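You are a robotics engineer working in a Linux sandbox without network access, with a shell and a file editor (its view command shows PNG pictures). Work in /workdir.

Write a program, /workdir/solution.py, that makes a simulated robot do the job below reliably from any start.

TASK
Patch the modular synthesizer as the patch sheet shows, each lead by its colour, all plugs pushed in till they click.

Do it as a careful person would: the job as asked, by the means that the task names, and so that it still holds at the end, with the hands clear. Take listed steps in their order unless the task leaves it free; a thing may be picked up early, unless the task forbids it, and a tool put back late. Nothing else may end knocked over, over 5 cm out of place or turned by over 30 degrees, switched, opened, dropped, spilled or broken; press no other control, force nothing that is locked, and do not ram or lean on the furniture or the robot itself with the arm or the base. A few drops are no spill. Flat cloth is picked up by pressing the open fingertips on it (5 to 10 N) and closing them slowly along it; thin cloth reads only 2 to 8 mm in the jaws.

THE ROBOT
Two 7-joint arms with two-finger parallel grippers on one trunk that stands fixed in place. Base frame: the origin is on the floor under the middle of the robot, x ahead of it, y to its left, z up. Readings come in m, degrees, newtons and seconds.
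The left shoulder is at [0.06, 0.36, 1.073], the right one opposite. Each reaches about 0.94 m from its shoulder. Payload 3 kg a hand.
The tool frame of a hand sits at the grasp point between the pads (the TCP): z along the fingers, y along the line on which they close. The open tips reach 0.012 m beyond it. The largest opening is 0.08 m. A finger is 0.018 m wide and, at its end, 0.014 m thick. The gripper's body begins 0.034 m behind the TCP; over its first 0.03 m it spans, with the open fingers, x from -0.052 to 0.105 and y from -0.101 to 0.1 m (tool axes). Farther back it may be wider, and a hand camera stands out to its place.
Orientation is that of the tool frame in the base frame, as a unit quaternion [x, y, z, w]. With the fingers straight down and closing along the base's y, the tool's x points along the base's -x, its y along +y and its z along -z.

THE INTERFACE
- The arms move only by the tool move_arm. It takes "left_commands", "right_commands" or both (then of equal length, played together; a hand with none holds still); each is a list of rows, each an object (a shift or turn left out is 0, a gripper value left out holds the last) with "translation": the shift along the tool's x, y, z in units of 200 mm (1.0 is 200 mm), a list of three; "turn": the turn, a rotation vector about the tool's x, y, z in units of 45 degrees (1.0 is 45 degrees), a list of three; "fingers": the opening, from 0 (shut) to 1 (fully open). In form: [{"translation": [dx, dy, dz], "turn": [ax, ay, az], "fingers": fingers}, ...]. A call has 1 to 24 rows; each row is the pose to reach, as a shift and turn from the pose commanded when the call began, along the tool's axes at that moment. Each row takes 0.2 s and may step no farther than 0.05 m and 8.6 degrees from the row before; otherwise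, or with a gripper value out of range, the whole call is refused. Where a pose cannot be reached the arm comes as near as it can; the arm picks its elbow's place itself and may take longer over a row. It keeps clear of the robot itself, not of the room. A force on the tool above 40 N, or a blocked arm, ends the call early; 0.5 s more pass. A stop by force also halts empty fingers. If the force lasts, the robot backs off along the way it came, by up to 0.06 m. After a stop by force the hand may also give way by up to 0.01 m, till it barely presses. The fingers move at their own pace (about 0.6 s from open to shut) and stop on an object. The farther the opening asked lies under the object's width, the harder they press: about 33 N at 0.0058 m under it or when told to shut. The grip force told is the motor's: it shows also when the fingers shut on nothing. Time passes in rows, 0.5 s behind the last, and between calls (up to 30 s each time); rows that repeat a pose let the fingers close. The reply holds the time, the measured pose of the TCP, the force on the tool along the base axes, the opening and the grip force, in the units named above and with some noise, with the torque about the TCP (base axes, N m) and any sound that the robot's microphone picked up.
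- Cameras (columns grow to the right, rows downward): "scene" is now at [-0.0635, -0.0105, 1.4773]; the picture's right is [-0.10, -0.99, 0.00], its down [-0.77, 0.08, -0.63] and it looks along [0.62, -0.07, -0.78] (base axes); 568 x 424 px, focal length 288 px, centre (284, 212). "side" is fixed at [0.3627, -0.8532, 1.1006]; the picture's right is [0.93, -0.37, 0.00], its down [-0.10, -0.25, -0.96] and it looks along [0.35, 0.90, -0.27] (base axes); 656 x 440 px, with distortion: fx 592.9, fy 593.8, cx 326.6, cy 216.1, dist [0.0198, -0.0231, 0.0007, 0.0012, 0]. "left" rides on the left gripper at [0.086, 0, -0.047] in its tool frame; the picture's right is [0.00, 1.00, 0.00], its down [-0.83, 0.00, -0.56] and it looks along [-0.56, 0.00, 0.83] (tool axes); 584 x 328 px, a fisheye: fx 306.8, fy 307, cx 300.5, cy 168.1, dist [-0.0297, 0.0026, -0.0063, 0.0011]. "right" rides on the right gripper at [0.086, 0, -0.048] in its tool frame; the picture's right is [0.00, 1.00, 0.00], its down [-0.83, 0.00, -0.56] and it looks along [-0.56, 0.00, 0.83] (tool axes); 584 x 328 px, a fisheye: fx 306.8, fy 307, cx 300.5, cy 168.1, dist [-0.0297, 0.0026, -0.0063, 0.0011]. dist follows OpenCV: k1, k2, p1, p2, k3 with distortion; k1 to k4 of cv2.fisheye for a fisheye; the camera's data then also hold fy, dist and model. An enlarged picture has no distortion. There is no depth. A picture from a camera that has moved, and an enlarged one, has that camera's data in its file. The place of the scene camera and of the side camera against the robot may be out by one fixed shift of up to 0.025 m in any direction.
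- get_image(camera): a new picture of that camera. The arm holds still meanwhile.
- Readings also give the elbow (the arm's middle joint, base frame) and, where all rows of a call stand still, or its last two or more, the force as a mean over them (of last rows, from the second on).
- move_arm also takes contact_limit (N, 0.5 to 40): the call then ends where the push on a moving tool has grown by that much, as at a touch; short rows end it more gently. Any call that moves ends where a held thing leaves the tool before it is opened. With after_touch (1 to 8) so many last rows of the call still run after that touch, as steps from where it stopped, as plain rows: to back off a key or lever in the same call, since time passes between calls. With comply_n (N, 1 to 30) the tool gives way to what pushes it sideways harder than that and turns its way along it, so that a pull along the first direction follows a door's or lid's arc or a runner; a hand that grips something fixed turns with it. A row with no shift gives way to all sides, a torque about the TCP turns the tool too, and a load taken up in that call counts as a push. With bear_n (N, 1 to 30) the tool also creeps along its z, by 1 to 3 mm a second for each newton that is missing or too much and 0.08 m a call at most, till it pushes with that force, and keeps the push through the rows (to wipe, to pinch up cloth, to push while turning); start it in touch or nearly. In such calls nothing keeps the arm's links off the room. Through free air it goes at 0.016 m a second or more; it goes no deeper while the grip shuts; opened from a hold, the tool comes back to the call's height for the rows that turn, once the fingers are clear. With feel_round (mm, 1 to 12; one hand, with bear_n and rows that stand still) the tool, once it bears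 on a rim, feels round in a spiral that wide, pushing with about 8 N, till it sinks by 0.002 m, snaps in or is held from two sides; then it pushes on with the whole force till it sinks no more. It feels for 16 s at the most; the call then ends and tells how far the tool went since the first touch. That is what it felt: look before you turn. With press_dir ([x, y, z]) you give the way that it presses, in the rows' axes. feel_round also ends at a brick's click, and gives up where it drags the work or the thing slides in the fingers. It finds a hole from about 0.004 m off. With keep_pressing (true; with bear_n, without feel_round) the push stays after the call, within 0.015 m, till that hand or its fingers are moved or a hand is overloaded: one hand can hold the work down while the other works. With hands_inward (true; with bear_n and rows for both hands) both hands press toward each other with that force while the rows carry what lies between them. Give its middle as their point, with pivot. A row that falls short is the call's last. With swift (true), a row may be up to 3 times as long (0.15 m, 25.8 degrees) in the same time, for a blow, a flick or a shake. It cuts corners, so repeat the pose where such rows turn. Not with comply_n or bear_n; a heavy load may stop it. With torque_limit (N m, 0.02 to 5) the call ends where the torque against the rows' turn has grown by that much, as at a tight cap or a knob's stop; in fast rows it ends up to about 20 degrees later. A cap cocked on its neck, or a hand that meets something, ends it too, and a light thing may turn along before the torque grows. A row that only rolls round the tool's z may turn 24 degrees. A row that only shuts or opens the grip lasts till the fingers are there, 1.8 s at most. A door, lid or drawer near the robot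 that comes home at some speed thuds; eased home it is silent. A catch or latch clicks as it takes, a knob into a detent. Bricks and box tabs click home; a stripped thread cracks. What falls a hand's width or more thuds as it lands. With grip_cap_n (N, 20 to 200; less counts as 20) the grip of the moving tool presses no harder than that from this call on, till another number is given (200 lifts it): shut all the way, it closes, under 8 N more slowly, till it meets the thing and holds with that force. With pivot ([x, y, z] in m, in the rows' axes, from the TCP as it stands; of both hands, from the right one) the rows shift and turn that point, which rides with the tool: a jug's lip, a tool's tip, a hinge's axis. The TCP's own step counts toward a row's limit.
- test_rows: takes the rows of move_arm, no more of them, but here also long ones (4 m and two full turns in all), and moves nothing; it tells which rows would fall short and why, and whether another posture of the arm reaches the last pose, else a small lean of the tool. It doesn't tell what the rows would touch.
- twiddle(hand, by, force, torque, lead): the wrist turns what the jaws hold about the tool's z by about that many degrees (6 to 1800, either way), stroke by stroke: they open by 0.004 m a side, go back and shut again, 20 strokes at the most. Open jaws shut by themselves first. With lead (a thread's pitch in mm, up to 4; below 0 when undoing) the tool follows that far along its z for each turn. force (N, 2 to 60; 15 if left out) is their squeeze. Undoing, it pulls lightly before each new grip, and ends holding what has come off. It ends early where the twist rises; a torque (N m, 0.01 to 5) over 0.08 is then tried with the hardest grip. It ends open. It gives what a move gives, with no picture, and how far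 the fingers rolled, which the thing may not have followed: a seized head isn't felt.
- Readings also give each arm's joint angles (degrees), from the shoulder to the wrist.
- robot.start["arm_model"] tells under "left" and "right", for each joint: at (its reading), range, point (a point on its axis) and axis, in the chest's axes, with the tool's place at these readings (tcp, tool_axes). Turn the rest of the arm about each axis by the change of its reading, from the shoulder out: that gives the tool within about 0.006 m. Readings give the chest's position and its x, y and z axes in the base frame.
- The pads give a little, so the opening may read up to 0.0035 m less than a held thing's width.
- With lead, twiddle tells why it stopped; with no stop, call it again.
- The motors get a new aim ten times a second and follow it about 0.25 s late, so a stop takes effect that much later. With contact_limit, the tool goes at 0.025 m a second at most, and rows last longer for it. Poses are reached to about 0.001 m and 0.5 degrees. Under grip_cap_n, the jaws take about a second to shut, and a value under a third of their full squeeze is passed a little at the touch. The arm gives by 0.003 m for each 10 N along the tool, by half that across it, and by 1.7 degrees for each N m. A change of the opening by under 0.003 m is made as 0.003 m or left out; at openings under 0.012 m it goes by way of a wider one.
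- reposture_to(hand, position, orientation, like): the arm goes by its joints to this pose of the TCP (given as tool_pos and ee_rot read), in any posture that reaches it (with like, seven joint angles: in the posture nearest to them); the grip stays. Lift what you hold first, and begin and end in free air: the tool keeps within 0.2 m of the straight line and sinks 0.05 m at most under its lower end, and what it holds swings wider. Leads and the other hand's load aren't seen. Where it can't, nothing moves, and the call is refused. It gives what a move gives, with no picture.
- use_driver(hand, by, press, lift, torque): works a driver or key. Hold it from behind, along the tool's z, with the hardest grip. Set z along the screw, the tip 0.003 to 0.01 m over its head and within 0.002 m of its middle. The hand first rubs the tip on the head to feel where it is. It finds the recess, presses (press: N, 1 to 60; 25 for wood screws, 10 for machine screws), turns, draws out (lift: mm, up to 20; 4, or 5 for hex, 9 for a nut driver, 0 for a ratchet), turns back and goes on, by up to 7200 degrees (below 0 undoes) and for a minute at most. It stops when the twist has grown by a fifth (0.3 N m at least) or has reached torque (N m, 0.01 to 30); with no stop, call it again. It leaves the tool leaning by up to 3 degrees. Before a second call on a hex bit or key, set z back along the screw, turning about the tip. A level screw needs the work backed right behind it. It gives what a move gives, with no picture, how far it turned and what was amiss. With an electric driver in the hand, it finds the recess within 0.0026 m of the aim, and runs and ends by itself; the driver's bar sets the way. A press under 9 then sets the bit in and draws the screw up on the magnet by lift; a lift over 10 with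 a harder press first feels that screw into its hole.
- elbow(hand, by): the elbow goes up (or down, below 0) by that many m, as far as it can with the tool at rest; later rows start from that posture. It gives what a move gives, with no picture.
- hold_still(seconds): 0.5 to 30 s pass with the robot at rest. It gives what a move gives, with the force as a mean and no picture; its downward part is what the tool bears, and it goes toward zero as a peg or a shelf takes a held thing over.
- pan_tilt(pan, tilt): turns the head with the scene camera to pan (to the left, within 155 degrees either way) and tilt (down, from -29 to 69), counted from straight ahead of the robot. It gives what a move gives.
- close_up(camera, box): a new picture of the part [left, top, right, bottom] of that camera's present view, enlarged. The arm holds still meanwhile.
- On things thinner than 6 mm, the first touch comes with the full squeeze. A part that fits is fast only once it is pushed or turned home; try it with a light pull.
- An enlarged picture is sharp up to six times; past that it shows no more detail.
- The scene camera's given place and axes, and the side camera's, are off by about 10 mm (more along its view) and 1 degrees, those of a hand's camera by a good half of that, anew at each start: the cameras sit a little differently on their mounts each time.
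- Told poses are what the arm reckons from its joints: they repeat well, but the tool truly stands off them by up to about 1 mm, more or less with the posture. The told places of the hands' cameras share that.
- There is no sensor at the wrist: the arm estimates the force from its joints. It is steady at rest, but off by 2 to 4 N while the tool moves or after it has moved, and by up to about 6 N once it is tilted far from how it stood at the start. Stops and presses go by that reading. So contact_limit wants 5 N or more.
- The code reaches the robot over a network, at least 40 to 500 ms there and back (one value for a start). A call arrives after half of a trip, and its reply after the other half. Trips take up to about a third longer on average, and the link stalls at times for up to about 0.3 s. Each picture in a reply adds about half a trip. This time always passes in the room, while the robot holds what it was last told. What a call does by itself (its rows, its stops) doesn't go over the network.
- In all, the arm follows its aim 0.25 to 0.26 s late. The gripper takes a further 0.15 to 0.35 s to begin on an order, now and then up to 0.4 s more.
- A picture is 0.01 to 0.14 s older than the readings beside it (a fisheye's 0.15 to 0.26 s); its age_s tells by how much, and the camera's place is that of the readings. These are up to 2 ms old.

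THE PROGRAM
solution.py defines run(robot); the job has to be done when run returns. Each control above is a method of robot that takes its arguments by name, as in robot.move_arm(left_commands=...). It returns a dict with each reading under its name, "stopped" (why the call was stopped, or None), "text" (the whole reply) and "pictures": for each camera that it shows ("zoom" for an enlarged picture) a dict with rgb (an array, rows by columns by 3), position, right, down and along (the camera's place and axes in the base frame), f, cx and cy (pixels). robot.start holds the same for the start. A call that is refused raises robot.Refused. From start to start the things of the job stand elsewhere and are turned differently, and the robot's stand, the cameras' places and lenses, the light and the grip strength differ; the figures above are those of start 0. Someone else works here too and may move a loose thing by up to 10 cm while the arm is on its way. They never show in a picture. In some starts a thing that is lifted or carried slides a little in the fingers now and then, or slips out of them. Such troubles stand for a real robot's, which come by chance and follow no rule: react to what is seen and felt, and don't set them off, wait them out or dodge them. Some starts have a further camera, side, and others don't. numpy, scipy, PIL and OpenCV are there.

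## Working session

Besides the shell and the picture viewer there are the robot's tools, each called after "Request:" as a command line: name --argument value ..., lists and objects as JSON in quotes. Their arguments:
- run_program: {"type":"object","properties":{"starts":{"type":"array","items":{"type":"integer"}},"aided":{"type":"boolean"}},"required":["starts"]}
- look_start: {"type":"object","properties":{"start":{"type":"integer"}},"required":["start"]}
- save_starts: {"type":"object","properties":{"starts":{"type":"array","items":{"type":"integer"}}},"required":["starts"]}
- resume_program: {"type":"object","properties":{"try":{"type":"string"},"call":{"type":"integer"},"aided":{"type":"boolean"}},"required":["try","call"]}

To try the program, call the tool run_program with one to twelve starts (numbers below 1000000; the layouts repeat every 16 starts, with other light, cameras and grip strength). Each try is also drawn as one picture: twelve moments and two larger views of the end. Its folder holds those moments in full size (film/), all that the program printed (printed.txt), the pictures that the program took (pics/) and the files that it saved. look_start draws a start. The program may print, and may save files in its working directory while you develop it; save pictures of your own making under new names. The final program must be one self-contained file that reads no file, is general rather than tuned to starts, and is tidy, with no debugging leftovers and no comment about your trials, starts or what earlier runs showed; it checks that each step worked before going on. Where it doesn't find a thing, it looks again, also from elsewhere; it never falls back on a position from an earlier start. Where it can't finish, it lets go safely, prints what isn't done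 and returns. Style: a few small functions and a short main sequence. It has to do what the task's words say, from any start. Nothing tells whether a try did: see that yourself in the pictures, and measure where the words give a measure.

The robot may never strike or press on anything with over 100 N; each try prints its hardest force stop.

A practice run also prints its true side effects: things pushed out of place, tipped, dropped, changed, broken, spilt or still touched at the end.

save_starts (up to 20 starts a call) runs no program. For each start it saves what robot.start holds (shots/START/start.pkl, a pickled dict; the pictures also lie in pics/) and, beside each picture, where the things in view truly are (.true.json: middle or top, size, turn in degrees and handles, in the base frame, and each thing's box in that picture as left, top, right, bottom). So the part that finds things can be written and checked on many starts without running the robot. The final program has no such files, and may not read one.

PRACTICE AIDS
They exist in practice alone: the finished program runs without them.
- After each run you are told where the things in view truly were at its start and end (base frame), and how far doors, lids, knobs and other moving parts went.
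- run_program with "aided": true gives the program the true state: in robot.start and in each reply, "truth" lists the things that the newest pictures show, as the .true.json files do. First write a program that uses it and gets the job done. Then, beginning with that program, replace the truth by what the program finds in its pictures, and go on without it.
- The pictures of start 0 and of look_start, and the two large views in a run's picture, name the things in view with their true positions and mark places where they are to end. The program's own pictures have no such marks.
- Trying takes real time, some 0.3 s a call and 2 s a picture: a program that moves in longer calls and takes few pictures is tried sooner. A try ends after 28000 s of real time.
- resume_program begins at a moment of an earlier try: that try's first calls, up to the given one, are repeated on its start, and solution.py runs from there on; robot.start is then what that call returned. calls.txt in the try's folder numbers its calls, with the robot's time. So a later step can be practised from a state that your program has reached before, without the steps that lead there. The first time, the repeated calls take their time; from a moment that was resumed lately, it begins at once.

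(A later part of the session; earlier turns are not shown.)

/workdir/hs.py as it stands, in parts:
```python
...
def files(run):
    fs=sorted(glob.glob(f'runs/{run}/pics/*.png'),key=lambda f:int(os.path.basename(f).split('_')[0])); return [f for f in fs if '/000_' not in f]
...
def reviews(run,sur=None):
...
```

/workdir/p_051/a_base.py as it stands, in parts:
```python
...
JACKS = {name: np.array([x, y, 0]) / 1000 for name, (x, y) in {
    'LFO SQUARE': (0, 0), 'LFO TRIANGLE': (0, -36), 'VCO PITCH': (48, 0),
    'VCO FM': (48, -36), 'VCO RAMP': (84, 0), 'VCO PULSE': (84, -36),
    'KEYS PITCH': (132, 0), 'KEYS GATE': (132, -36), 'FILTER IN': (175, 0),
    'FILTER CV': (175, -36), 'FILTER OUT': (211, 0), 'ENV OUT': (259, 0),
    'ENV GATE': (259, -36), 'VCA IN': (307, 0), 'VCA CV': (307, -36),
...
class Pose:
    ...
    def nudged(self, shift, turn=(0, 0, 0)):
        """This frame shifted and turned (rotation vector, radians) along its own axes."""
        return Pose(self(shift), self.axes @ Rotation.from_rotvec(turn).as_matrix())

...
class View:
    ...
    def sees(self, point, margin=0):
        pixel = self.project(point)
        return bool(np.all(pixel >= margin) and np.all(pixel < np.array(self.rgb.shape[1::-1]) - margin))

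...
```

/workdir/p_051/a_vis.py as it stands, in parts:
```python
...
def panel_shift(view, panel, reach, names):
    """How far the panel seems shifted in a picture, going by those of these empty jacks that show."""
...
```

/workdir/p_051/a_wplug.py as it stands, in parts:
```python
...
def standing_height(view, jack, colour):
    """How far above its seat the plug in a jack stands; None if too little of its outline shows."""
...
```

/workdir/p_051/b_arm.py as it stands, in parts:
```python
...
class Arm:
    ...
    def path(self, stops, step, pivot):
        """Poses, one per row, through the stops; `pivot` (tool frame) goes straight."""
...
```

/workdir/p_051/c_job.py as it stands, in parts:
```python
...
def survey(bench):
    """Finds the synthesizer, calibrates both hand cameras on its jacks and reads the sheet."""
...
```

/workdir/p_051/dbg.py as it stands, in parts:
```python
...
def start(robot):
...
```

Request:
run_program --starts '[7009,7010,7011,7012,7013,7014,7015,7016,7017,7018,7019,7020]'

```text
start 7009: the program ran to its end; ended at 1340 s after 780 calls; force stops 0; side effects: none; picture: runs/051_start7009/film.png
truly, at the start (base frame, m): yellow patch lead middle [0.651, 0.321, 0.743]; yellow plug middle [0.636, 0.226, 0.745], turned -63.0 degrees; yellow plug middle [0.595, 0.243, 0.745], turned -162.0 degrees; green patch lead middle [0.644, -0.185, 0.745]; green plug middle [0.572, -0.116, 0.745], turned 180.0 degrees; green plug middle [0.614, -0.103, 0.745], turned 161.0 degrees; red patch lead middle [0.888, 0.413, 0.743]; red plug middle [0.866, 0.32, 0.745], turned -167.0 degrees; red plug middle [0.827, 0.34, 0.745], turned -167.0 degrees; blue patch lead middle [0.588, 0.455, 0.743]; blue plug middle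 [0.609, 0.362, 0.745], turned -141.0 degrees; blue plug middle [0.565, 0.362, 0.745], turned -41.0 degrees; orange patch lead middle [0.582, -0.303, 0.743]; orange plug middle [0.61, -0.211, 0.745], turned 110.0 degrees; orange plug middle [0.648, -0.233, 0.745], turned -8.0 degrees; purple patch lead middle [0.651, 0.054, 0.743]
truly, at the end (base frame, m): yellow patch lead middle [0.824, 0.131, 0.848]; yellow plug middle [0.776, 0.089, 0.803], turned -151.0 degrees; yellow plug middle [0.781, 0.173, 0.804], turned 20.0 degrees; green patch lead middle [0.784, 0.034, 0.854]; green plug middle [0.732, -0.035, 0.804], turned 22.0 degrees; green plug middle [0.74, 0.091, 0.803], turned -1.0 degrees; red patch lead middle [0.818, 0.073, 0.822]; red plug middle [0.773, 0.046, 0.804], turned 8.0 degrees; red plug middle [0.779, 0.137, 0.804], turned -26.0 degrees; blue patch lead middle [0.78, 0.132, 0.851]; blue plug middle [0.748, 0.223, 0.804], turned -28.0 degrees; blue plug middle [0.737, 0.048, 0.803], turned -180.0 degrees; orange patch lead middle [0.817, -0.032, 0.85]; orange plug middle [0.771, 0.01, 0.804], turned 173.0 degrees; orange plug middle [0.765, -0.086, 0.804], turned 19.0 degrees; purple patch lead middle [0.795, -0.054, 0.819]
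All plugs are in.

start 7010: the program ran to its end; ended at 1320 s after 785 calls; force stops 0; side effects: none; picture: runs/051_start7010/film.png
truly, at the start (base frame, m): yellow patch lead middle [0.635, 0.443, 0.743]; yellow plug middle [0.674, 0.356, 0.745], turned -95.0 degrees; yellow plug middle [0.631, 0.347, 0.745], turned -129.0 degrees; green patch lead middle [0.749, -0.244, 0.743]; green plug middle [0.739, -0.148, 0.745], turned 33.0 degrees; green plug middle [0.783, -0.154, 0.745], turned 133.0 degrees; red patch lead middle [0.758, 0.528, 0.743]; red plug middle [0.799, 0.442, 0.745], turned -128.0 degrees; red plug middle [0.756, 0.432, 0.745], turned -128.0 degrees; blue patch lead middle [0.668, 0.532, 0.743]; blue plug middle [0.691, 0.439, 0.745], turned -139.0 degrees; blue plug middle [0.646, 0.439, 0.746], turned 90.0 degrees; orange patch lead middle [0.678, -0.24, 0.743]; orange plug middle [0.632, -0.155, 0.745], turned 155.0 degrees; orange plug middle [0.674, -0.144, 0.745], turned 55.0 degrees; purple patch lead middle [0.629, 0.175, 0.743]
truly, at the end (base frame, m): yellow patch lead middle [0.834, 0.229, 0.834]; yellow plug middle [0.79, 0.275, 0.804], turned 21.0 degrees; yellow plug middle [0.786, 0.191, 0.804], turned -28.0 degrees; green patch lead middle [0.742, 0.091, 0.824]; green plug middle [0.744, 0.066, 0.804], turned -28.0 degrees; green plug middle [0.75, 0.193, 0.804], turned 176.0 degrees; red patch lead middle [0.829, 0.178, 0.82]; red plug middle [0.784, 0.148, 0.804], turned -6.0 degrees; red plug middle [0.788, 0.239, 0.804], turned -27.0 degrees; blue patch lead middle [0.795, 0.235, 0.846]; blue plug middle [0.748, 0.15, 0.803], turned 10.0 degrees; blue plug middle [0.756, 0.325, 0.804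], turned -25.0 degrees; orange patch lead middle [0.758, 0.045, 0.815]; orange plug middle [0.782, 0.112, 0.804], turned 13.0 degrees; orange plug middle [0.778, 0.016, 0.804], turned -30.0 degrees; purple patch lead middle [0.75, 0.035, 0.828]
All plugs are in.

start 7011: the program ran to its end; ended at 1398 s after 865 calls; force stops 0; side effects: none; picture: runs/051_start7011/film.png
truly, at the start (base frame, m): yellow patch lead middle [0.638, 0.265, 0.743]; yellow plug middle [0.629, 0.173, 0.745], turned -49.0 degrees; yellow plug middle [0.586, 0.182, 0.745], turned -156.0 degrees; green patch lead middle [0.613, -0.314, 0.743]; green plug middle [0.611, -0.218, 0.745], turned 28.0 degrees; green plug middle [0.654, -0.228, 0.745], turned 128.0 degrees; red patch lead middle [0.787, 0.371, 0.743]; red plug middle [0.791, 0.275, 0.745], turned -151.0 degrees; red plug middle [0.747, 0.284, 0.745], turned -151.0 degrees; blue patch lead middle [0.629, 0.36, 0.743]; blue plug middle [0.606, 0.268, 0.745], turned -68.0 degrees; blue plug middle [0.567, 0.288, 0.745], turned -68.0 degrees; orange patch lead middle [0.673, -0.414, 0.743]; orange plug middle [0.647, -0.322, 0.745], turned 142.0 degrees; orange plug middle [0.691, -0.32, 0.745], turned 43.0 degrees; purple patch lead middle [0.526, -0.023, 0.743]
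truly, at the end (base frame, m): yellow patch lead middle [0.805, 0.098, 0.853]; yellow plug middle [0.76, 0.054, 0.804], turned -158.0 degrees; yellow plug middle [0.763, 0.138, 0.804], turned 21.0 degrees; green patch lead middle [0.769, -0.015, 0.833]; green plug middle [0.72, -0.072, 0.803], turned 22.0 degrees; green plug middle [0.724, 0.055, 0.803], turned -98.0 degrees; red patch lead middle [0.801, 0.04, 0.819]; red plug middle [0.758, 0.011, 0.804], turned 0.0 degrees; red plug middle [0.761, 0.102, 0.804], turned -24.0 degrees; blue patch lead middle [0.764, 0.101, 0.842]; blue plug middle [0.722, 0.012, 0.803], turned 91.0 degrees; blue plug middle [0.728, 0.187, 0.803], turned -38.0 degrees; orange patch lead middle [0.796, -0.062, 0.821]; orange plug middle [0.757, -0.025, 0.803], turned -178.0 degrees; orange plug middle [0.754, -0.121, 0.804], turned 16.0 degrees; purple patch lead middle [0.769, -0.076, 0.819]
All plugs are in.

start 7012: the program ran to its end; ended at 1945 s after 1041 calls; force stops 0; side effects: none; picture: runs/051_start7012/film.png
truly, at the start (base frame, m): yellow patch lead middle [0.714, 0.35, 0.743]; yellow plug middle [0.719, 0.254, 0.745], turned -51.0 degrees; yellow plug middle [0.676, 0.262, 0.745], turned -151.0 degrees; green patch lead middle [0.569, -0.333, 0.744]; green plug middle [0.6, -0.242, 0.745], turned 4.0 degrees; green plug middle [0.637, -0.266, 0.745], turned 3.0 degrees; red patch lead middle [0.823, 0.315, 0.743]; red plug middle [0.849, 0.223, 0.745], turned -137.0 degrees; red plug middle [0.805, 0.221, 0.745], turned -137.0 degrees; blue patch lead middle [0.566, 0.244, 0.743]; blue plug middle [0.584, 0.15, 0.745], turned -142.0 degrees; blue plug middle [0.54, 0.152, 0.745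], turned -43.0 degrees; orange patch lead middle [0.595, -0.437, 0.743]; orange plug middle [0.584, -0.342, 0.745], turned 113.0 degrees; orange plug middle [0.628, -0.347, 0.745], turned 33.0 degrees; purple patch lead middle [0.638, -0.178, 0.743]
truly, at the end (base frame, m): yellow patch lead middle [0.83, 0.009, 0.823]; yellow plug middle [0.787, 0.064, 0.804], turned -22.0 degrees; yellow plug middle [0.785, -0.021, 0.804], turned 171.0 degrees; green patch lead middle [0.781, -0.056, 0.829]; green plug middle [0.746, -0.146, 0.804], turned 27.0 degrees; green plug middle [0.749, -0.02, 0.804], turned 94.0 degrees; red patch lead middle [0.78, -0.016, 0.825]; red plug middle [0.784, -0.064, 0.804], turned -113.0 degrees; red plug middle [0.787, 0.027, 0.804], turned 24.0 degrees; blue patch lead middle [0.792, 0.026, 0.842]; blue plug middle [0.753, 0.112, 0.804], turned -26.0 degrees; blue plug middle [0.749, -0.063, 0.804], turned -120.0 degrees; orange patch lead middle [0.822, -0.137, 0.818]; orange plug middle [0.783, -0.1, 0.804], turned 180.0 degrees; orange plug middle [0.781, -0.196, 0.804], turned 15.0 degrees; purple patch lead middle [0.81, -0.163, 0.819]
All plugs are in.

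start 7013: the program ran to its end; ended at 1330 s after 769 calls; force stops 0; side effects: none; picture: runs/051_start7013/film.png
truly, at the start (base frame, m): yellow patch lead middle [0.674, 0.384, 0.743]; yellow plug middle [0.723, 0.302, 0.745], turned -22.0 degrees; yellow plug middle [0.681, 0.288, 0.745], turned -122.0 degrees; green patch lead middle [0.75, -0.395, 0.743]; green plug middle [0.679, -0.331, 0.745], turned 75.0 degrees; green plug middle [0.715, -0.306, 0.745], turned 175.0 degrees; red patch lead middle [0.853, 0.399, 0.743]; red plug middle [0.861, 0.304, 0.745], turned -149.0 degrees; red plug middle [0.818, 0.311, 0.745], turned -148.0 degrees; blue patch lead middle [0.549, 0.313, 0.743]; blue plug middle [0.622, 0.252, 0.745], turned -103.0 degrees; blue plug middle [0.587, 0.225, 0.745], turned -3.0 degrees; orange patch lead middle [0.586, -0.301, 0.743]; orange plug middle [0.582, -0.205, 0.745], turned 135.0 degrees; orange plug middle [0.626, -0.214, 0.745], turned 29.0 degrees; purple patch lead middle [0.594, -0.121, 0.743]
truly, at the end (base frame, m): yellow patch lead middle [0.749, 0.096, 0.822]; yellow plug middle [0.75, 0.048, 0.804], turned 125.0 degrees; yellow plug middle [0.739, 0.131, 0.804], turned -18.0 degrees; green patch lead middle [0.767, -0.013, 0.857]; green plug middle [0.715, 0.043, 0.804], turned -174.0 degrees; green plug middle [0.731, -0.083, 0.803], turned 34.0 degrees; red patch lead middle [0.79, 0.05, 0.835]; red plug middle [0.756, 0.005, 0.804], turned -166.0 degrees; red plug middle [0.744, 0.095, 0.804], turned 30.0 degrees; blue patch lead middle [0.738, 0.088, 0.846]; blue plug middle [0.72, 0.001, 0.803], turned 106.0 degrees; blue plug middle [0.697, 0.174, 0.803], turned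 -19.0 degrees; orange patch lead middle [0.808, -0.066, 0.836]; orange plug middle [0.773, -0.126, 0.804], turned -13.0 degrees; orange plug middle [0.76, -0.03, 0.803], turned 179.0 degrees; purple patch lead middle [0.796, -0.088, 0.819]
All plugs are in.

start 7014: the program ran to its end; ended at 2026 s after 953 calls; force stops 0; side effects: none; picture: runs/051_start7014/film.png
truly, at the start (base frame, m): yellow patch lead middle [0.686, 0.356, 0.743]; yellow plug middle [0.734, 0.273, 0.745], turned -23.0 degrees; yellow plug middle [0.692, 0.261, 0.745], turned -123.0 degrees; green patch lead middle [0.738, -0.486, 0.756]; green plug middle [0.686, -0.406, 0.746], turned 27.0 degrees; green plug middle [0.734, -0.394, 0.747], turned 5.0 degrees; red patch lead middle [0.901, 0.316, 0.743]; red plug middle [0.885, 0.222, 0.745], turned -163.0 degrees; red plug middle [0.844, 0.239, 0.745], turned -163.0 degrees; blue patch lead middle [0.597, 0.281, 0.743]; blue plug middle [0.651, 0.202, 0.745], turned -119.0 degrees; blue plug middle [0.609, 0.186, 0.745], turned -19.0 degrees; orange patch lead middle [0.621, -0.338, 0.743]; orange plug middle [0.591, -0.247, 0.745], turned 50.0 degrees; orange plug middle [0.635, -0.243, 0.745], turned 45.0 degrees; purple patch lead middle [0.59, -0.177, 0.743]
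truly, at the end (base frame, m): yellow patch lead middle [0.774, 0.034, 0.826]; yellow plug middle [0.778, -0.011, 0.804], turned 155.0 degrees; yellow plug middle [0.783, 0.073, 0.804], turned -37.0 degrees; green patch lead middle [0.729, -0.09, 0.82]; green plug middle [0.742, -0.009, 0.804], turned -11.0 degrees; green plug middle [0.735, -0.136, 0.804], turned 177.0 degrees; red patch lead middle [0.829, -0.016, 0.835]; red plug middle [0.776, -0.054, 0.804], turned 2.0 degrees; red plug middle [0.781, 0.037, 0.804], turned -19.0 degrees; blue patch lead middle [0.784, 0.037, 0.84]; blue plug middle [0.74, -0.052, 0.803], turned 117.0 degrees; blue plug middle [0.75, 0.123, 0.804], turned -28.0 degrees; orange patch lead middle [0.813, -0.136, 0.826]; orange plug middle [0.768, -0.186, 0.804], turned -23.0 degrees; orange plug middle [0.774, -0.09, 0.804], turned 146.0 degrees; purple patch lead middle [0.784, -0.163, 0.819]
All plugs are in.

start 7015: the program ran to its end; ended at 1509 s after 781 calls; force stops 1, the hardest at 40 N; side effects: none; picture: runs/051_start7015/film.png
truly, at the start (base frame, m): yellow patch lead middle [0.712, 0.42, 0.743]; yellow plug middle [0.711, 0.324, 0.745], turned -54.0 degrees; yellow plug middle [0.669, 0.335, 0.745], turned -154.0 degrees; green patch lead middle [0.637, -0.227, 0.743]; green plug middle [0.586, -0.143, 0.745], turned 140.0 degrees; green plug middle [0.63, -0.146, 0.745], turned 76.0 degrees; red patch lead middle [0.9, 0.435, 0.743]; red plug middle [0.899, 0.339, 0.745], turned -154.0 degrees; red plug middle [0.856, 0.35, 0.745], turned -153.0 degrees; blue patch lead middle [0.569, 0.292, 0.743]; blue plug middle [0.628, 0.217, 0.745], turned -115.0 degrees; blue plug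 middle [0.588, 0.198, 0.745], turned -15.0 degrees; orange patch lead middle [0.573, -0.318, 0.743]; orange plug middle [0.576, -0.222, 0.745], turned 125.0 degrees; orange plug middle [0.618, -0.233, 0.745], turned 3.0 degrees; purple patch lead middle [0.603, 0.001, 0.743]
truly, at the end (base frame, m): yellow patch lead middle [0.79, 0.143, 0.853]; yellow plug middle [0.756, 0.088, 0.804], turned -176.0 degrees; yellow plug middle [0.745, 0.171, 0.804], turned 30.0 degrees; green patch lead middle [0.771, 0.039, 0.852]; green plug middle [0.737, -0.043, 0.803], turned 32.0 degrees; green plug middle [0.721, 0.083, 0.804], turned 10.0 degrees; red patch lead middle [0.801, 0.082, 0.82]; red plug middle [0.762, 0.045, 0.803], turned 14.0 degrees; red plug middle [0.75, 0.136, 0.804], turned -10.0 degrees; blue patch lead middle [0.756, 0.134, 0.846]; blue plug middle [0.726, 0.041, 0.804], turned 58.0 degrees; blue plug middle [0.703, 0.214, 0.804], turned -15.0 degrees; orange patch lead middle [0.812, -0.028, 0.865]; orange plug middle [0.766, 0.01, 0.804], turned -166.0 degrees; orange plug middle [0.779, -0.086, 0.804], turned 27.0 degrees; purple patch lead middle [0.801, -0.046, 0.82]
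All plugs are in.

start 7016: the program ran to its end; ended at 1376 s after 850 calls; force stops 0; side effects: none; picture: runs/051_start7016/film.png
truly, at the start (base frame, m): yellow patch lead middle [0.706, 0.427, 0.744]; yellow plug middle [0.705, 0.332, 0.746], turned 56.0 degrees; yellow plug middle [0.662, 0.341, 0.745], turned -32.0 degrees; green patch lead middle [0.661, -0.267, 0.743]; green plug middle [0.674, -0.172, 0.745], turned 19.0 degrees; green plug middle [0.715, -0.188, 0.745], turned 118.0 degrees; red patch lead middle [0.777, 0.518, 0.743]; red plug middle [0.807, 0.427, 0.745], turned -136.0 degrees; red plug middle [0.763, 0.423, 0.745], turned -135.0 degrees; blue patch lead middle [0.715, 0.347, 0.743]; blue plug middle [0.702, 0.251, 0.745], turned -57.0 degrees; blue plug middle [0.662, 0.27, 0.745], turned -60.0 degrees; orange patch lead middle [0.546, -0.239, 0.743]; orange plug middle [0.557, -0.143, 0.745], turned 120.0 degrees; orange plug middle [0.598, -0.158, 0.745], turned 20.0 degrees; purple patch lead middle [0.613, 0.071, 0.743]
truly, at the end (base frame, m): yellow patch lead middle [0.837, 0.206, 0.86]; yellow plug middle [0.798, 0.153, 0.804], turned 161.0 degrees; yellow plug middle [0.799, 0.237, 0.804], turned 26.0 degrees; green patch lead middle [0.781, 0.089, 0.828]; green plug middle [0.761, 0.027, 0.804], turned -45.0 degrees; green plug middle [0.762, 0.154, 0.804], turned -179.0 degrees; red patch lead middle [0.842, 0.144, 0.819]; red plug middle [0.798, 0.11, 0.803], turned 25.0 degrees; red plug middle [0.799, 0.201, 0.804], turned -21.0 degrees; blue patch lead middle [0.803, 0.2, 0.843]; blue plug middle [0.762, 0.111, 0.804], turned 92.0 degrees; blue plug middle [0.763, 0.286, 0.804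], turned -23.0 degrees; orange patch lead middle [0.794, -0.007, 0.814]; orange plug middle [0.798, 0.074, 0.804], turned -11.0 degrees; orange plug middle [0.797, -0.022, 0.804], turned -26.0 degrees; purple patch lead middle [0.826, -0.022, 0.835]
All plugs are in.

start 7017: the program ran to its end; ended at 1386 s after 821 calls; force stops 0; side effects: none; picture: runs/051_start7017/film.png
truly, at the start (base frame, m): yellow patch lead middle [0.713, 0.365, 0.743]; yellow plug middle [0.69, 0.272, 0.745], turned -68.0 degrees; yellow plug middle [0.651, 0.292, 0.745], turned -171.0 degrees; green patch lead middle [0.637, -0.193, 0.743]; green plug middle [0.576, -0.119, 0.745], turned 67.0 degrees; green plug middle [0.615, -0.1, 0.745], turned 171.0 degrees; red patch lead middle [0.795, 0.474, 0.743]; red plug middle [0.842, 0.391, 0.745], turned -124.0 degrees; red plug middle [0.799, 0.378, 0.745], turned -124.0 degrees; blue patch lead middle [0.682, 0.455, 0.743]; blue plug middle [0.714, 0.364, 0.746], turned 96.0 degrees; blue plug middle [0.67, 0.36, 0.745], turned -12.0 degrees; orange patch lead middle [0.687, -0.294, 0.743]; orange plug middle [0.614, -0.231, 0.745], turned 177.0 degrees; orange plug middle [0.651, -0.207, 0.746], turned -61.0 degrees; purple patch lead middle [0.704, -0.039, 0.743]
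truly, at the end (base frame, m): yellow patch lead middle [0.841, 0.155, 0.825]; yellow plug middle [0.793, 0.128, 0.804], turned 5.0 degrees; yellow plug middle [0.792, 0.212, 0.804], turned -20.0 degrees; green patch lead middle [0.806, 0.066, 0.844]; green plug middle [0.757, 0.127, 0.804], turned 112.0 degrees; green plug middle [0.76, 0.0, 0.803], turned 29.0 degrees; red patch lead middle [0.837, 0.118, 0.821]; red plug middle [0.794, 0.085, 0.804], turned 20.0 degrees; red plug middle [0.793, 0.176, 0.804], turned -23.0 degrees; blue patch lead middle [0.799, 0.176, 0.844]; blue plug middle [0.758, 0.085, 0.804], turned -19.0 degrees; blue plug middle [0.755, 0.26, 0.804], turned -14.0 degrees; orange patch lead middle [0.775, -0.018, 0.818]; orange plug middle [0.797, -0.047, 0.804], turned -26.0 degrees; orange plug middle [0.795, 0.049, 0.804], turned 173.0 degrees; purple patch lead middle [0.824, -0.01, 0.821]
All plugs are in.

start 7018: the program ran to its end; ended at 1549 s after 939 calls; force stops 0; side effects: none; picture: runs/051_start7018/film.png
truly, at the start (base frame, m): yellow patch lead middle [0.698, 0.44, 0.743]; yellow plug middle [0.732, 0.351, 0.745], turned -33.0 degrees; yellow plug middle [0.689, 0.345, 0.745], turned -133.0 degrees; green patch lead middle [0.663, -0.174, 0.743]; green plug middle [0.609, -0.093, 0.745], turned 56.0 degrees; green plug middle [0.651, -0.081, 0.745], turned 160.0 degrees; red patch lead middle [0.766, 0.469, 0.743]; red plug middle [0.821, 0.39, 0.745], turned -118.0 degrees; red plug middle [0.78, 0.374, 0.745], turned -118.0 degrees; blue patch lead middle [0.509, 0.408, 0.742]; blue plug middle [0.583, 0.347, 0.745], turned 27.0 degrees; blue plug middle [0.547, 0.321, 0.745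], turned 27.0 degrees; orange patch lead middle [0.631, -0.295, 0.743]; orange plug middle [0.597, -0.205, 0.745], turned 148.0 degrees; orange plug middle [0.64, -0.2, 0.745], turned 48.0 degrees; purple patch lead middle [0.569, -0.011, 0.743]
truly, at the end (base frame, m): yellow patch lead middle [0.816, 0.159, 0.826]; yellow plug middle [0.77, 0.134, 0.804], turned 5.0 degrees; yellow plug middle [0.769, 0.218, 0.804], turned -25.0 degrees; green patch lead middle [0.735, 0.041, 0.823]; green plug middle [0.735, 0.006, 0.803], turned -27.0 degrees; green plug middle [0.734, 0.133, 0.804], turned 178.0 degrees; red patch lead middle [0.809, 0.126, 0.833]; red plug middle [0.77, 0.091, 0.804], turned -173.0 degrees; red plug middle [0.77, 0.182, 0.804], turned 22.0 degrees; blue patch lead middle [0.773, 0.177, 0.844]; blue plug middle [0.733, 0.265, 0.803], turned -26.0 degrees; blue plug middle [0.734, 0.09, 0.803], turned -178.0 degrees; orange patch lead middle [0.816, 0.01, 0.848]; orange plug middle [0.771, 0.055, 0.803], turned -177.0 degrees; orange plug middle [0.771, -0.042, 0.804], turned 20.0 degrees; purple patch lead middle [0.806, -0.024, 0.839]
All plugs are in.

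start 7019: the program ran to its end; ended at 1475 s after 804 calls; force stops 0; side effects: none; picture: runs/051_start7019/film.png
truly, at the start (base frame, m): yellow patch lead middle [0.759, 0.367, 0.744]; yellow plug middle [0.724, 0.277, 0.745], turned -43.0 degrees; yellow plug middle [0.688, 0.304, 0.746], turned -37.0 degrees; green patch lead middle [0.74, -0.416, 0.756]; green plug middle [0.668, -0.356, 0.745], turned 45.0 degrees; green plug middle [0.706, -0.329, 0.747], turned 19.0 degrees; red patch lead middle [0.765, 0.366, 0.745]; red plug middle [0.836, 0.308, 0.745], turned -52.0 degrees; red plug middle [0.809, 0.278, 0.746], turned 124.0 degrees; blue patch lead middle [0.535, 0.268, 0.743]; blue plug middle [0.576, 0.181, 0.745], turned -128.0 degrees; blue plug middle [0.533, 0.172, 0.745], turned -28.0 degrees; orange patch lead middle [0.545, -0.251, 0.743]; orange plug middle [0.555, -0.156, 0.745], turned 121.0 degrees; orange plug middle [0.596, -0.17, 0.745], turned 113.0 degrees; purple patch lead middle [0.599, -0.106, 0.743]
truly, at the end (base frame, m): yellow patch lead middle [0.799, 0.066, 0.825]; yellow plug middle [0.752, 0.038, 0.804], turned 5.0 degrees; yellow plug middle [0.75, 0.122, 0.804], turned -23.0 degrees; green patch lead middle [0.767, -0.028, 0.846]; green plug middle [0.717, 0.037, 0.803], turned 118.0 degrees; green plug middle [0.72, -0.09, 0.804], turned -155.0 degrees; red patch lead middle [0.801, 0.035, 0.826]; red plug middle [0.754, -0.005, 0.804], turned 0.0 degrees; red plug middle [0.751, 0.086, 0.803], turned -22.0 degrees; blue patch lead middle [0.756, 0.085, 0.842]; blue plug middle [0.718, -0.006, 0.803], turned 92.0 degrees; blue plug middle [0.713, 0.169, 0.804], turned -25.0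 degrees; orange patch lead middle [0.799, -0.08, 0.831]; orange plug middle [0.758, -0.137, 0.804], turned -20.0 degrees; orange plug middle [0.755, -0.041, 0.803], turned 172.0 degrees; purple patch lead middle [0.784, -0.1, 0.818]
All plugs are in.

start 7020: the program ran to its end; ended at 1530 s after 824 calls; force stops 0; side effects: none; picture: runs/051_start7020/film.png
truly, at the start (base frame, m): yellow patch lead middle [0.745, 0.433, 0.744]; yellow plug middle [0.733, 0.34, 0.746], turned 41.0 degrees; yellow plug middle [0.693, 0.35, 0.745], turned -41.0 degrees; green patch lead middle [0.721, -0.383, 0.744]; green plug middle [0.701, -0.289, 0.746], turned -130.0 degrees; green plug middle [0.745, -0.289, 0.745], turned 170.0 degrees; red patch lead middle [0.79, 0.461, 0.744]; red plug middle [0.818, 0.365, 0.745], turned -165.0 degrees; red plug middle [0.778, 0.373, 0.745], turned -159.0 degrees; blue patch lead middle [0.603, 0.395, 0.743]; blue plug middle [0.624, 0.302, 0.745], turned -141.0 degrees; blue plug middle [0.58, 0.303, 0.745], turned -41.0 degrees; orange patch lead middle [0.689, -0.372, 0.743]; orange plug middle [0.612, -0.316, 0.745], turned 177.0 degrees; orange plug middle [0.645, -0.287, 0.745], turned -178.0 degrees; purple patch lead middle [0.596, 0.013, 0.743]
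truly, at the end (base frame, m): yellow patch lead middle [0.819, 0.129, 0.824]; yellow plug middle [0.781, 0.188, 0.803], turned 145.0 degrees; yellow plug middle [0.772, 0.105, 0.803], turned -156.0 degrees; green patch lead middle [0.776, 0.044, 0.845]; green plug middle [0.736, 0.109, 0.804], turned 148.0 degrees; green plug middle [0.721, -0.017, 0.804], turned 22.0 degrees; red patch lead middle [0.809, 0.093, 0.831]; red plug middle [0.767, 0.062, 0.803], turned -177.0 degrees; red plug middle [0.777, 0.152, 0.804], turned 18.0 degrees; blue patch lead middle [0.78, 0.147, 0.845]; blue plug middle [0.751, 0.24, 0.804], turned -32.0 degrees; blue plug middle [0.731, 0.066, 0.804], turned 173.0 degrees; orange patch lead middle [0.803, -0.017, 0.828]; orange plug middle [0.762, 0.026, 0.804], turned -10.0 degrees; orange plug middle [0.751, -0.069, 0.804], turned -28.0 degrees; purple patch lead middle [0.758, -0.027, 0.821]
All plugs are in.
```

```bash
cd /workdir && timeout 500 python3 fv.py '051_*' 'ENV OUT,VCA CV,VCA OUT,MAIN IN'; ls runs/051_start7015; grep -vE 's (move_arm|close_up|get_image|reposture_to|test_rows)$' runs/051_start7015/calls.txt | head
```

```text
051_start7009 max 0.3 {}
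051_start7010 max 0.45 {'ENV GATE': []}
051_start7011 max -0.25 {}
051_start7012 max 0.6 {}
051_start7013 max 0.05 {}
051_start7014 max 0.2 {}
051_start7015 max 0.05 {}
051_start7016 max 0.6 {}
051_start7017 max 0.6 {}
051_start7018 max 1.6 {'VCA IN': [0.9, 0.6, 0.9, 1.1], 'VCA OUT': [0.6, 1.2, 2.4, 0.9, 0.4, 1.6, 2.1], 'MAIN IN': [1.6, 0.7, 2.1, 3.1, 0.9, 0.5, 1.2, 2.1, 2.3]}
051_start7019 max 0.5 {}
051_start7020 max 0.3 {}
calls.txt
film
film.png
pics
printed.txt
solution.py
```

View /workdir/v/m.png

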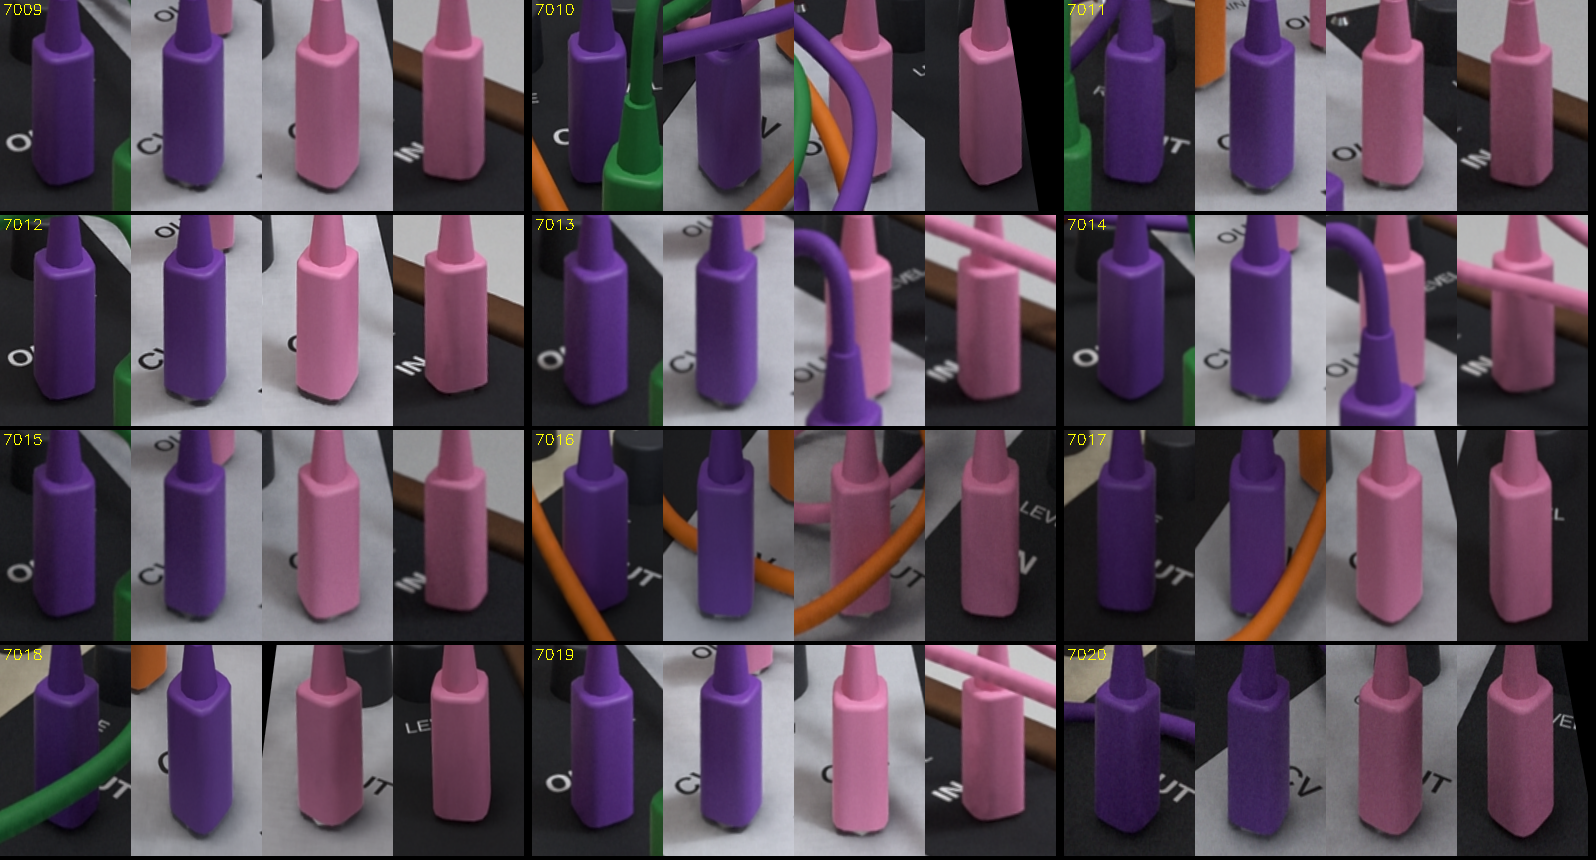

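```bash
cd /workdir && cat > c18.py <<'E'
import os,types,numpy as np,sv,hs,glob
S=sv.S; run='051_start7018'; sur=hs.survey(hs.files(run)); gains,m,panel,patch,counts,err=sur
col={n:c for c in patch for n in patch[c]}
bench=types.SimpleNamespace(panel=panel,patch=patch,plugged=dict.fromkeys(col,0),free_jacks=[n for n in S.JACKS if n not in col])
for f,v in list(hs.reviews(run,sur))[-12:]:
    sh=S.panel_shift(v,panel,0.006,bench.free_jacks); pan=panel.nudged(sh)
    r={n:S.standing_height(v,pan(S.JACKS[n]),col[n]) for n in ('VCA IN','VCA CV','VCA OUT','MAIN IN') if v.sees(pan(S.JACKS[n]),40)}
    print(os.path.basename(f),'registered' if sh.any() else 'raw',{n:None if h is None else round(float(h)*1000,1) for n,h in r.items()})
for d in sorted(glob.glob('runs/051_*')):
    fs=hs.files(d[5:]); k=[hs.kind(f) for f in fs]
    print(d[9:],'relooks at calls',[int(os.path.basename(fs[i]).split('_')[0]) for i in range(4,len(k)-3) if k[i]==k[i+1]!='zoom' and k[i+2]==k[i+3]!='zoom' and k[i]!=k[i+2]])
E
python3 c18.py
```

```text
967_zoom.png raw {'VCA IN': None, 'VCA CV': 0.2}
972_zoom.png registered {'VCA IN': None, 'VCA CV': -0.9, 'VCA OUT': 0.7, 'MAIN IN': 1.2}
974_zoom.png registered {'VCA IN': 0.0, 'VCA OUT': 0.5, 'MAIN IN': 1.0}
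976_zoom.png registered {'MAIN IN': 0.8}
981_zoom.png raw {}
983_zoom.png raw {'VCA IN': 0.9, 'VCA CV': 0.4}
989_zoom.png registered {'VCA IN': 1.0, 'VCA OUT': 0.8, 'MAIN IN': 0.9}
991_zoom.png registered {'VCA OUT': 1.0, 'MAIN IN': 1.0}
993_zoom.png registered {'VCA IN': -1.2, 'VCA CV': -2.1, 'VCA OUT': -0.3, 'MAIN IN': 0.7}
995_zoom.png registered {'VCA OUT': -0.7, 'MAIN IN': 0.5}
997_zoom.png registered {'VCA OUT': 0.6, 'MAIN IN': 0.7}
999_zoom.png registered {'MAIN IN': 0.7}
start7009 relooks at calls []
start7010 relooks at calls []
start7011 relooks at calls []
start7012 relooks at calls [803]
start7013 relooks at calls []
start7014 relooks at calls [627]
start7015 relooks at calls [589]
start7016 relooks at calls []
start7017 relooks at calls [732]
start7018 relooks at calls []
start7019 relooks at calls []
start7020 relooks at calls [627]
```

View /workdir/runs/051_start7015/film.png

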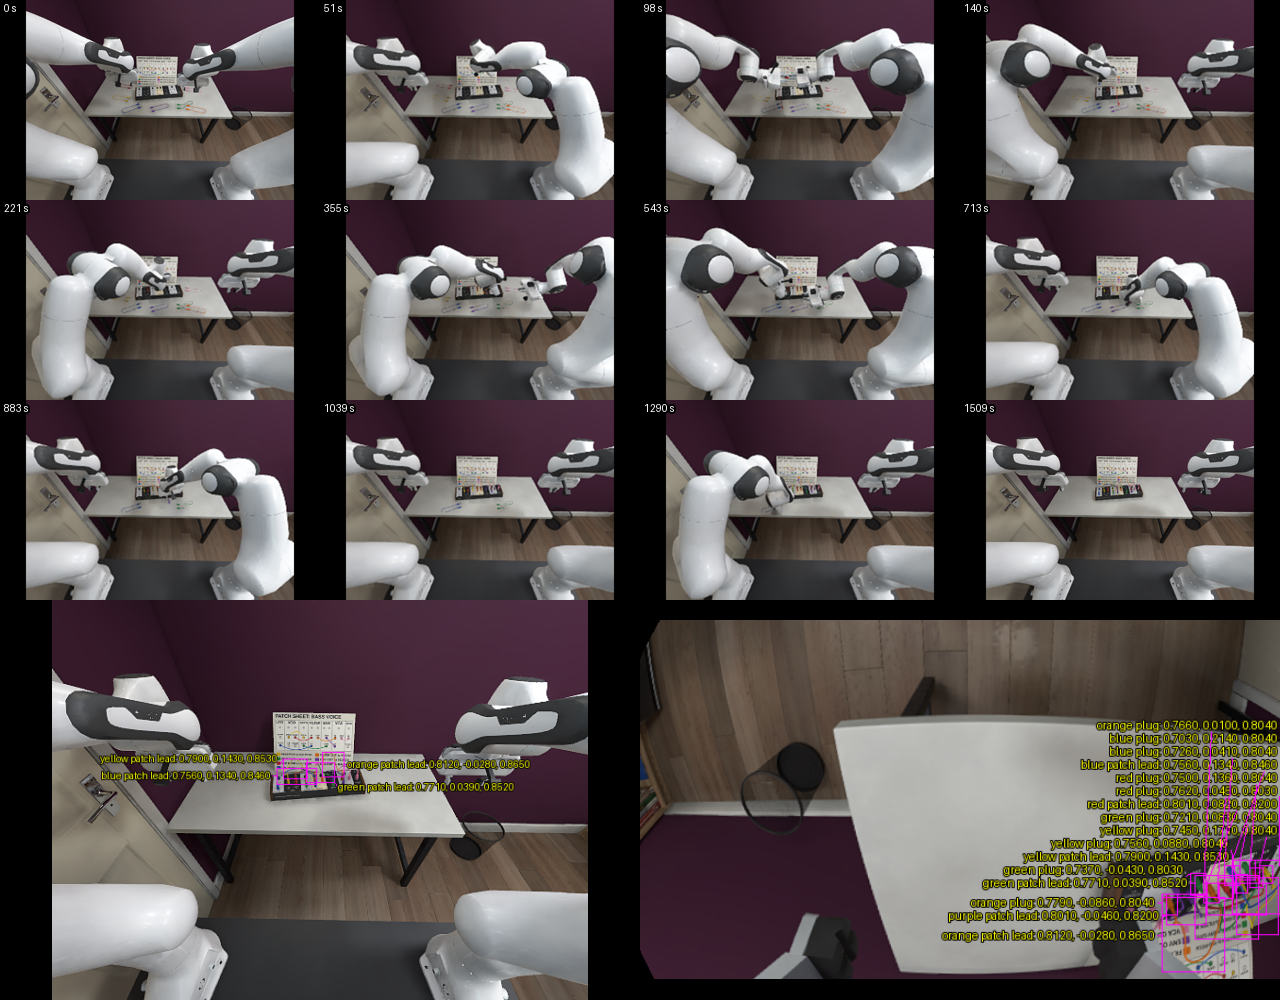

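```bash
cd /workdir && cat > c19.py <<'E'
import os,cv2,numpy as np,hs
rows=[]
for run,c in (('7012',803),('7014',627),('7015',589),('7017',732),('7020',627)):
    fs=hs.files('051_start'+run); n=lambda f:int(os.path.basename(f).split('_')[0])
    before=[f for f in fs if n(f)<c][-6:]; row=[]
    for f in before:
        im=cv2.resize(cv2.imread(f),(250,230),interpolation=cv2.INTER_AREA); cv2.putText(im,run+' '+os.path.basename(f)[:-4],(3,16),0,0.5,(0,255,255),1); row.append(im)
    rows.append(np.hstack(row))
cv2.imwrite('v/m.png',np.vstack(rows))
E
python3 c19.py; awk '$1>=520 && $1<=560 {printf "%s:%s:%s ",$1,$2,substr($4,1,5)}' runs/051_start7015/calls.txt; ls runs/051_start7015/pics | grep png | sort -n | awk -F_ '$1>540 && $1<600' | tr '\n' ' '
```

```text
520:978.2:close 521:980.4:move_ 522:980.7:close 523:984.1:test_ 524:985.2:move_ 525:988.5:move_ 526:990.1:move_ 527:991.2:move_ 528:992.1:move_ 529:993.5:move_ 530:1015.3:move_ 531:1017.6:move_ 532:1017.9:get_i 533:1018.3:get_i 534:1021.3:move_ 535:1021.5:get_i 536:1021.9:get_i 537:1024.4:repos 538:1026.6:move_ 539:1027.0:close 540:1028.2:move_ 541:1030.4:repos 542:1033.8:move_ 543:1034.0:close 544:1035.6:move_ 545:1038.6:repos 546:1042.3:move_ 547:1044.7:move_ 548:1044.9:close 549:1047.3:move_ 550:1049.7:repos 551:1052.5:move_ 552:1054.8:move_ 553:1055.1:close 554:1057.7:move_ 555:1059.2:repos 556:1060.3:move_ 557:1060.7:get_i 558:1068.7:test_ 559:1072.7:move_ 560:1073.0:close 543_zoom.png 544_zoom.png 552_zoom.png 553_zoom.png 559_zoom.png 566_zoom.png 569_zoom.png 573_right.png 576_zoom.png 578_zoom.png 589_right.png 590_right.png 592_left.png 593_left.png 596_zoom.png 
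```

View /workdir/v/m.png

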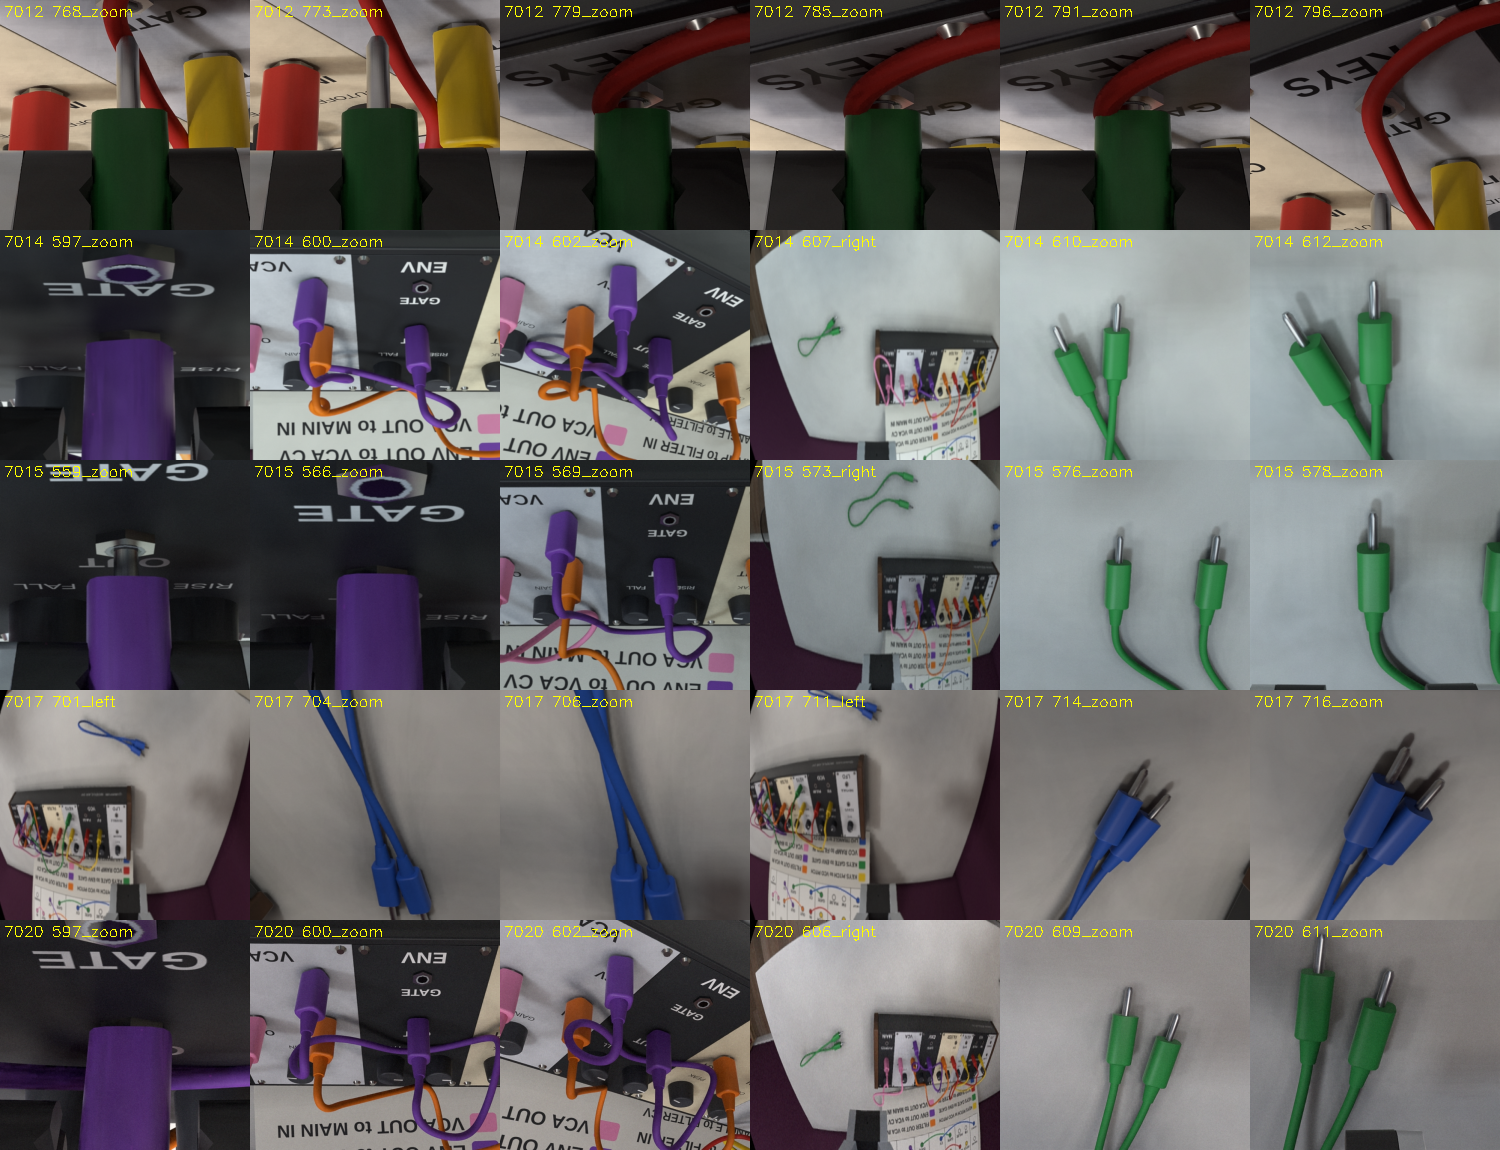

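```bash
cd /workdir && grep -m1 '^truth' runs/049_start6002/log.txt | grep -o "'name': '[a-z ]*'" | sort | uniq -c; tail -8 runs/051_start7018/calls.txt; cp solution.py final_051.py; cat > solution.py <<'E'
def run(robot):
    print(robot.start.get('text', '')[:1500])
E
```

```text
      2 'name': 'blue plug'
      2 'name': 'green plug'
      2 'name': 'orange plug'
      2 'name': 'red plug'
      2 'name': 'yellow plug'
932 1539.5 s move_arm
933 1539.6 s close_up
934 1542.4 s move_arm
935 1542.6 s close_up
936 1544.4 s move_arm
937 1545.8 s move_arm
938 1546.9 s move_arm
939 1549.2 s reposture_to
```

Request:
resume_program --try "051_start7015" --call 527

```text
start 7015: the program ran to its end; ended at 991 s after 0 calls; force stops 1, the hardest at 40 N; side effects: none; picture: runs/052_start7015/film.png
truly, at the start (base frame, m): yellow patch lead middle [0.712, 0.42, 0.743]; yellow plug middle [0.711, 0.324, 0.745], turned -54.0 degrees; yellow plug middle [0.669, 0.335, 0.745], turned -154.0 degrees; green patch lead middle [0.637, -0.227, 0.743]; green plug middle [0.586, -0.143, 0.745], turned 140.0 degrees; green plug middle [0.63, -0.146, 0.745], turned 76.0 degrees; red patch lead middle [0.9, 0.435, 0.743]; red plug middle [0.899, 0.339, 0.745], turned -154.0 degrees; red plug middle [0.856, 0.35, 0.745], turned -153.0 degrees; blue patch lead middle [0.569, 0.292, 0.743]; blue plug middle [0.628, 0.217, 0.745], turned -115.0 degrees; blue plug middle [0.588, 0.198, 0.745], turned -15.0 degrees; orange patch lead middle [0.573, -0.318, 0.743]; orange plug middle [0.576, -0.222, 0.745], turned 125.0 degrees; orange plug middle [0.618, -0.233, 0.745], turned 3.0 degrees; purple patch lead middle [0.603, 0.001, 0.743]
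truly, at the end (base frame, m): yellow patch lead middle [0.786, 0.146, 0.861]; yellow plug middle [0.756, 0.088, 0.804], turned -177.0 degrees; yellow plug middle [0.745, 0.171, 0.804], turned 30.0 degrees; green patch lead middle [0.637, -0.228, 0.743]; green plug middle [0.586, -0.144, 0.745], turned 73.0 degrees; green plug middle [0.63, -0.146, 0.745], turned 139.0 degrees; red patch lead middle [0.8, 0.081, 0.82]; red plug middle [0.762, 0.045, 0.803], turned 13.0 degrees; red plug middle [0.75, 0.136, 0.804], turned -11.0 degrees; blue patch lead middle [0.571, 0.292, 0.743]; blue plug middle [0.628, 0.215, 0.745], turned -90.0 degrees; blue plug middle [0.589, 0.198, 0.745], turned -18.0 degrees; orange patch lead middle [0.811, -0.028, 0.866]; orange plug middle [0.766, 0.01, 0.804], turned -167.0 degrees; orange plug middle [0.779, -0.086, 0.804], turned 28.0 degrees; purple patch lead middle [0.801, -0.046, 0.82]
time: 991.2
left_tool_pos: [0.4598, 0.4201, 1.0599]
left_ee_rot: [0.002, 1.0, -0.001, -0.002]
left_contact_force: [-1.1, 0.2, 0.3]
left_mean force: [-0.97, 0.12, 0.6]
left_moment: [0.11, 0.1, -0.01]
left_width: 0.0223
left_gripper_force: 0.1
left_joint angles: [-1.4, -24.4, -6.8, 145.3, -3.1, 59.1, -6.2]
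left_elbow: [0.004, 0.368, 1.3948]
right_tool_pos: [0.5856, -0.1482, 0.7547]
right_ee_rot: [0.708, 0.686, 0.119, -0.117]
right_contact_force: [-0.9, 0.5, 0.4]
right_mean force: [-1.54, -0.23, 1.59]
right_moment: [-0.18, -0.26, 0.01]
right_width: 0.0166
right_gripper_force: 0.1
right_joint angles: [14.9, 35.7, 6.8, 122.0, 43.1, 20.5, 71.6]
right_elbow: [0.3001, -0.286, 1.2818]
right joints allow a turn about the tool's z of: [60.0, -350.0]
chest position: [0.0001, 0.0002, 1.073]
chest axes: [[1.0, 0.0, 0.0], [0.0, 1.0, 0.0], [0.0, 0.0, 1.0]]
head pan, tilt: [1.1, 44.6]
stops so far: 1, the hardest at 40 N
stopped in row 1 (right hand): the force on the tool passed its limit at 40 N (the readings are from after the stop); the commanded pose is now the measured one
```

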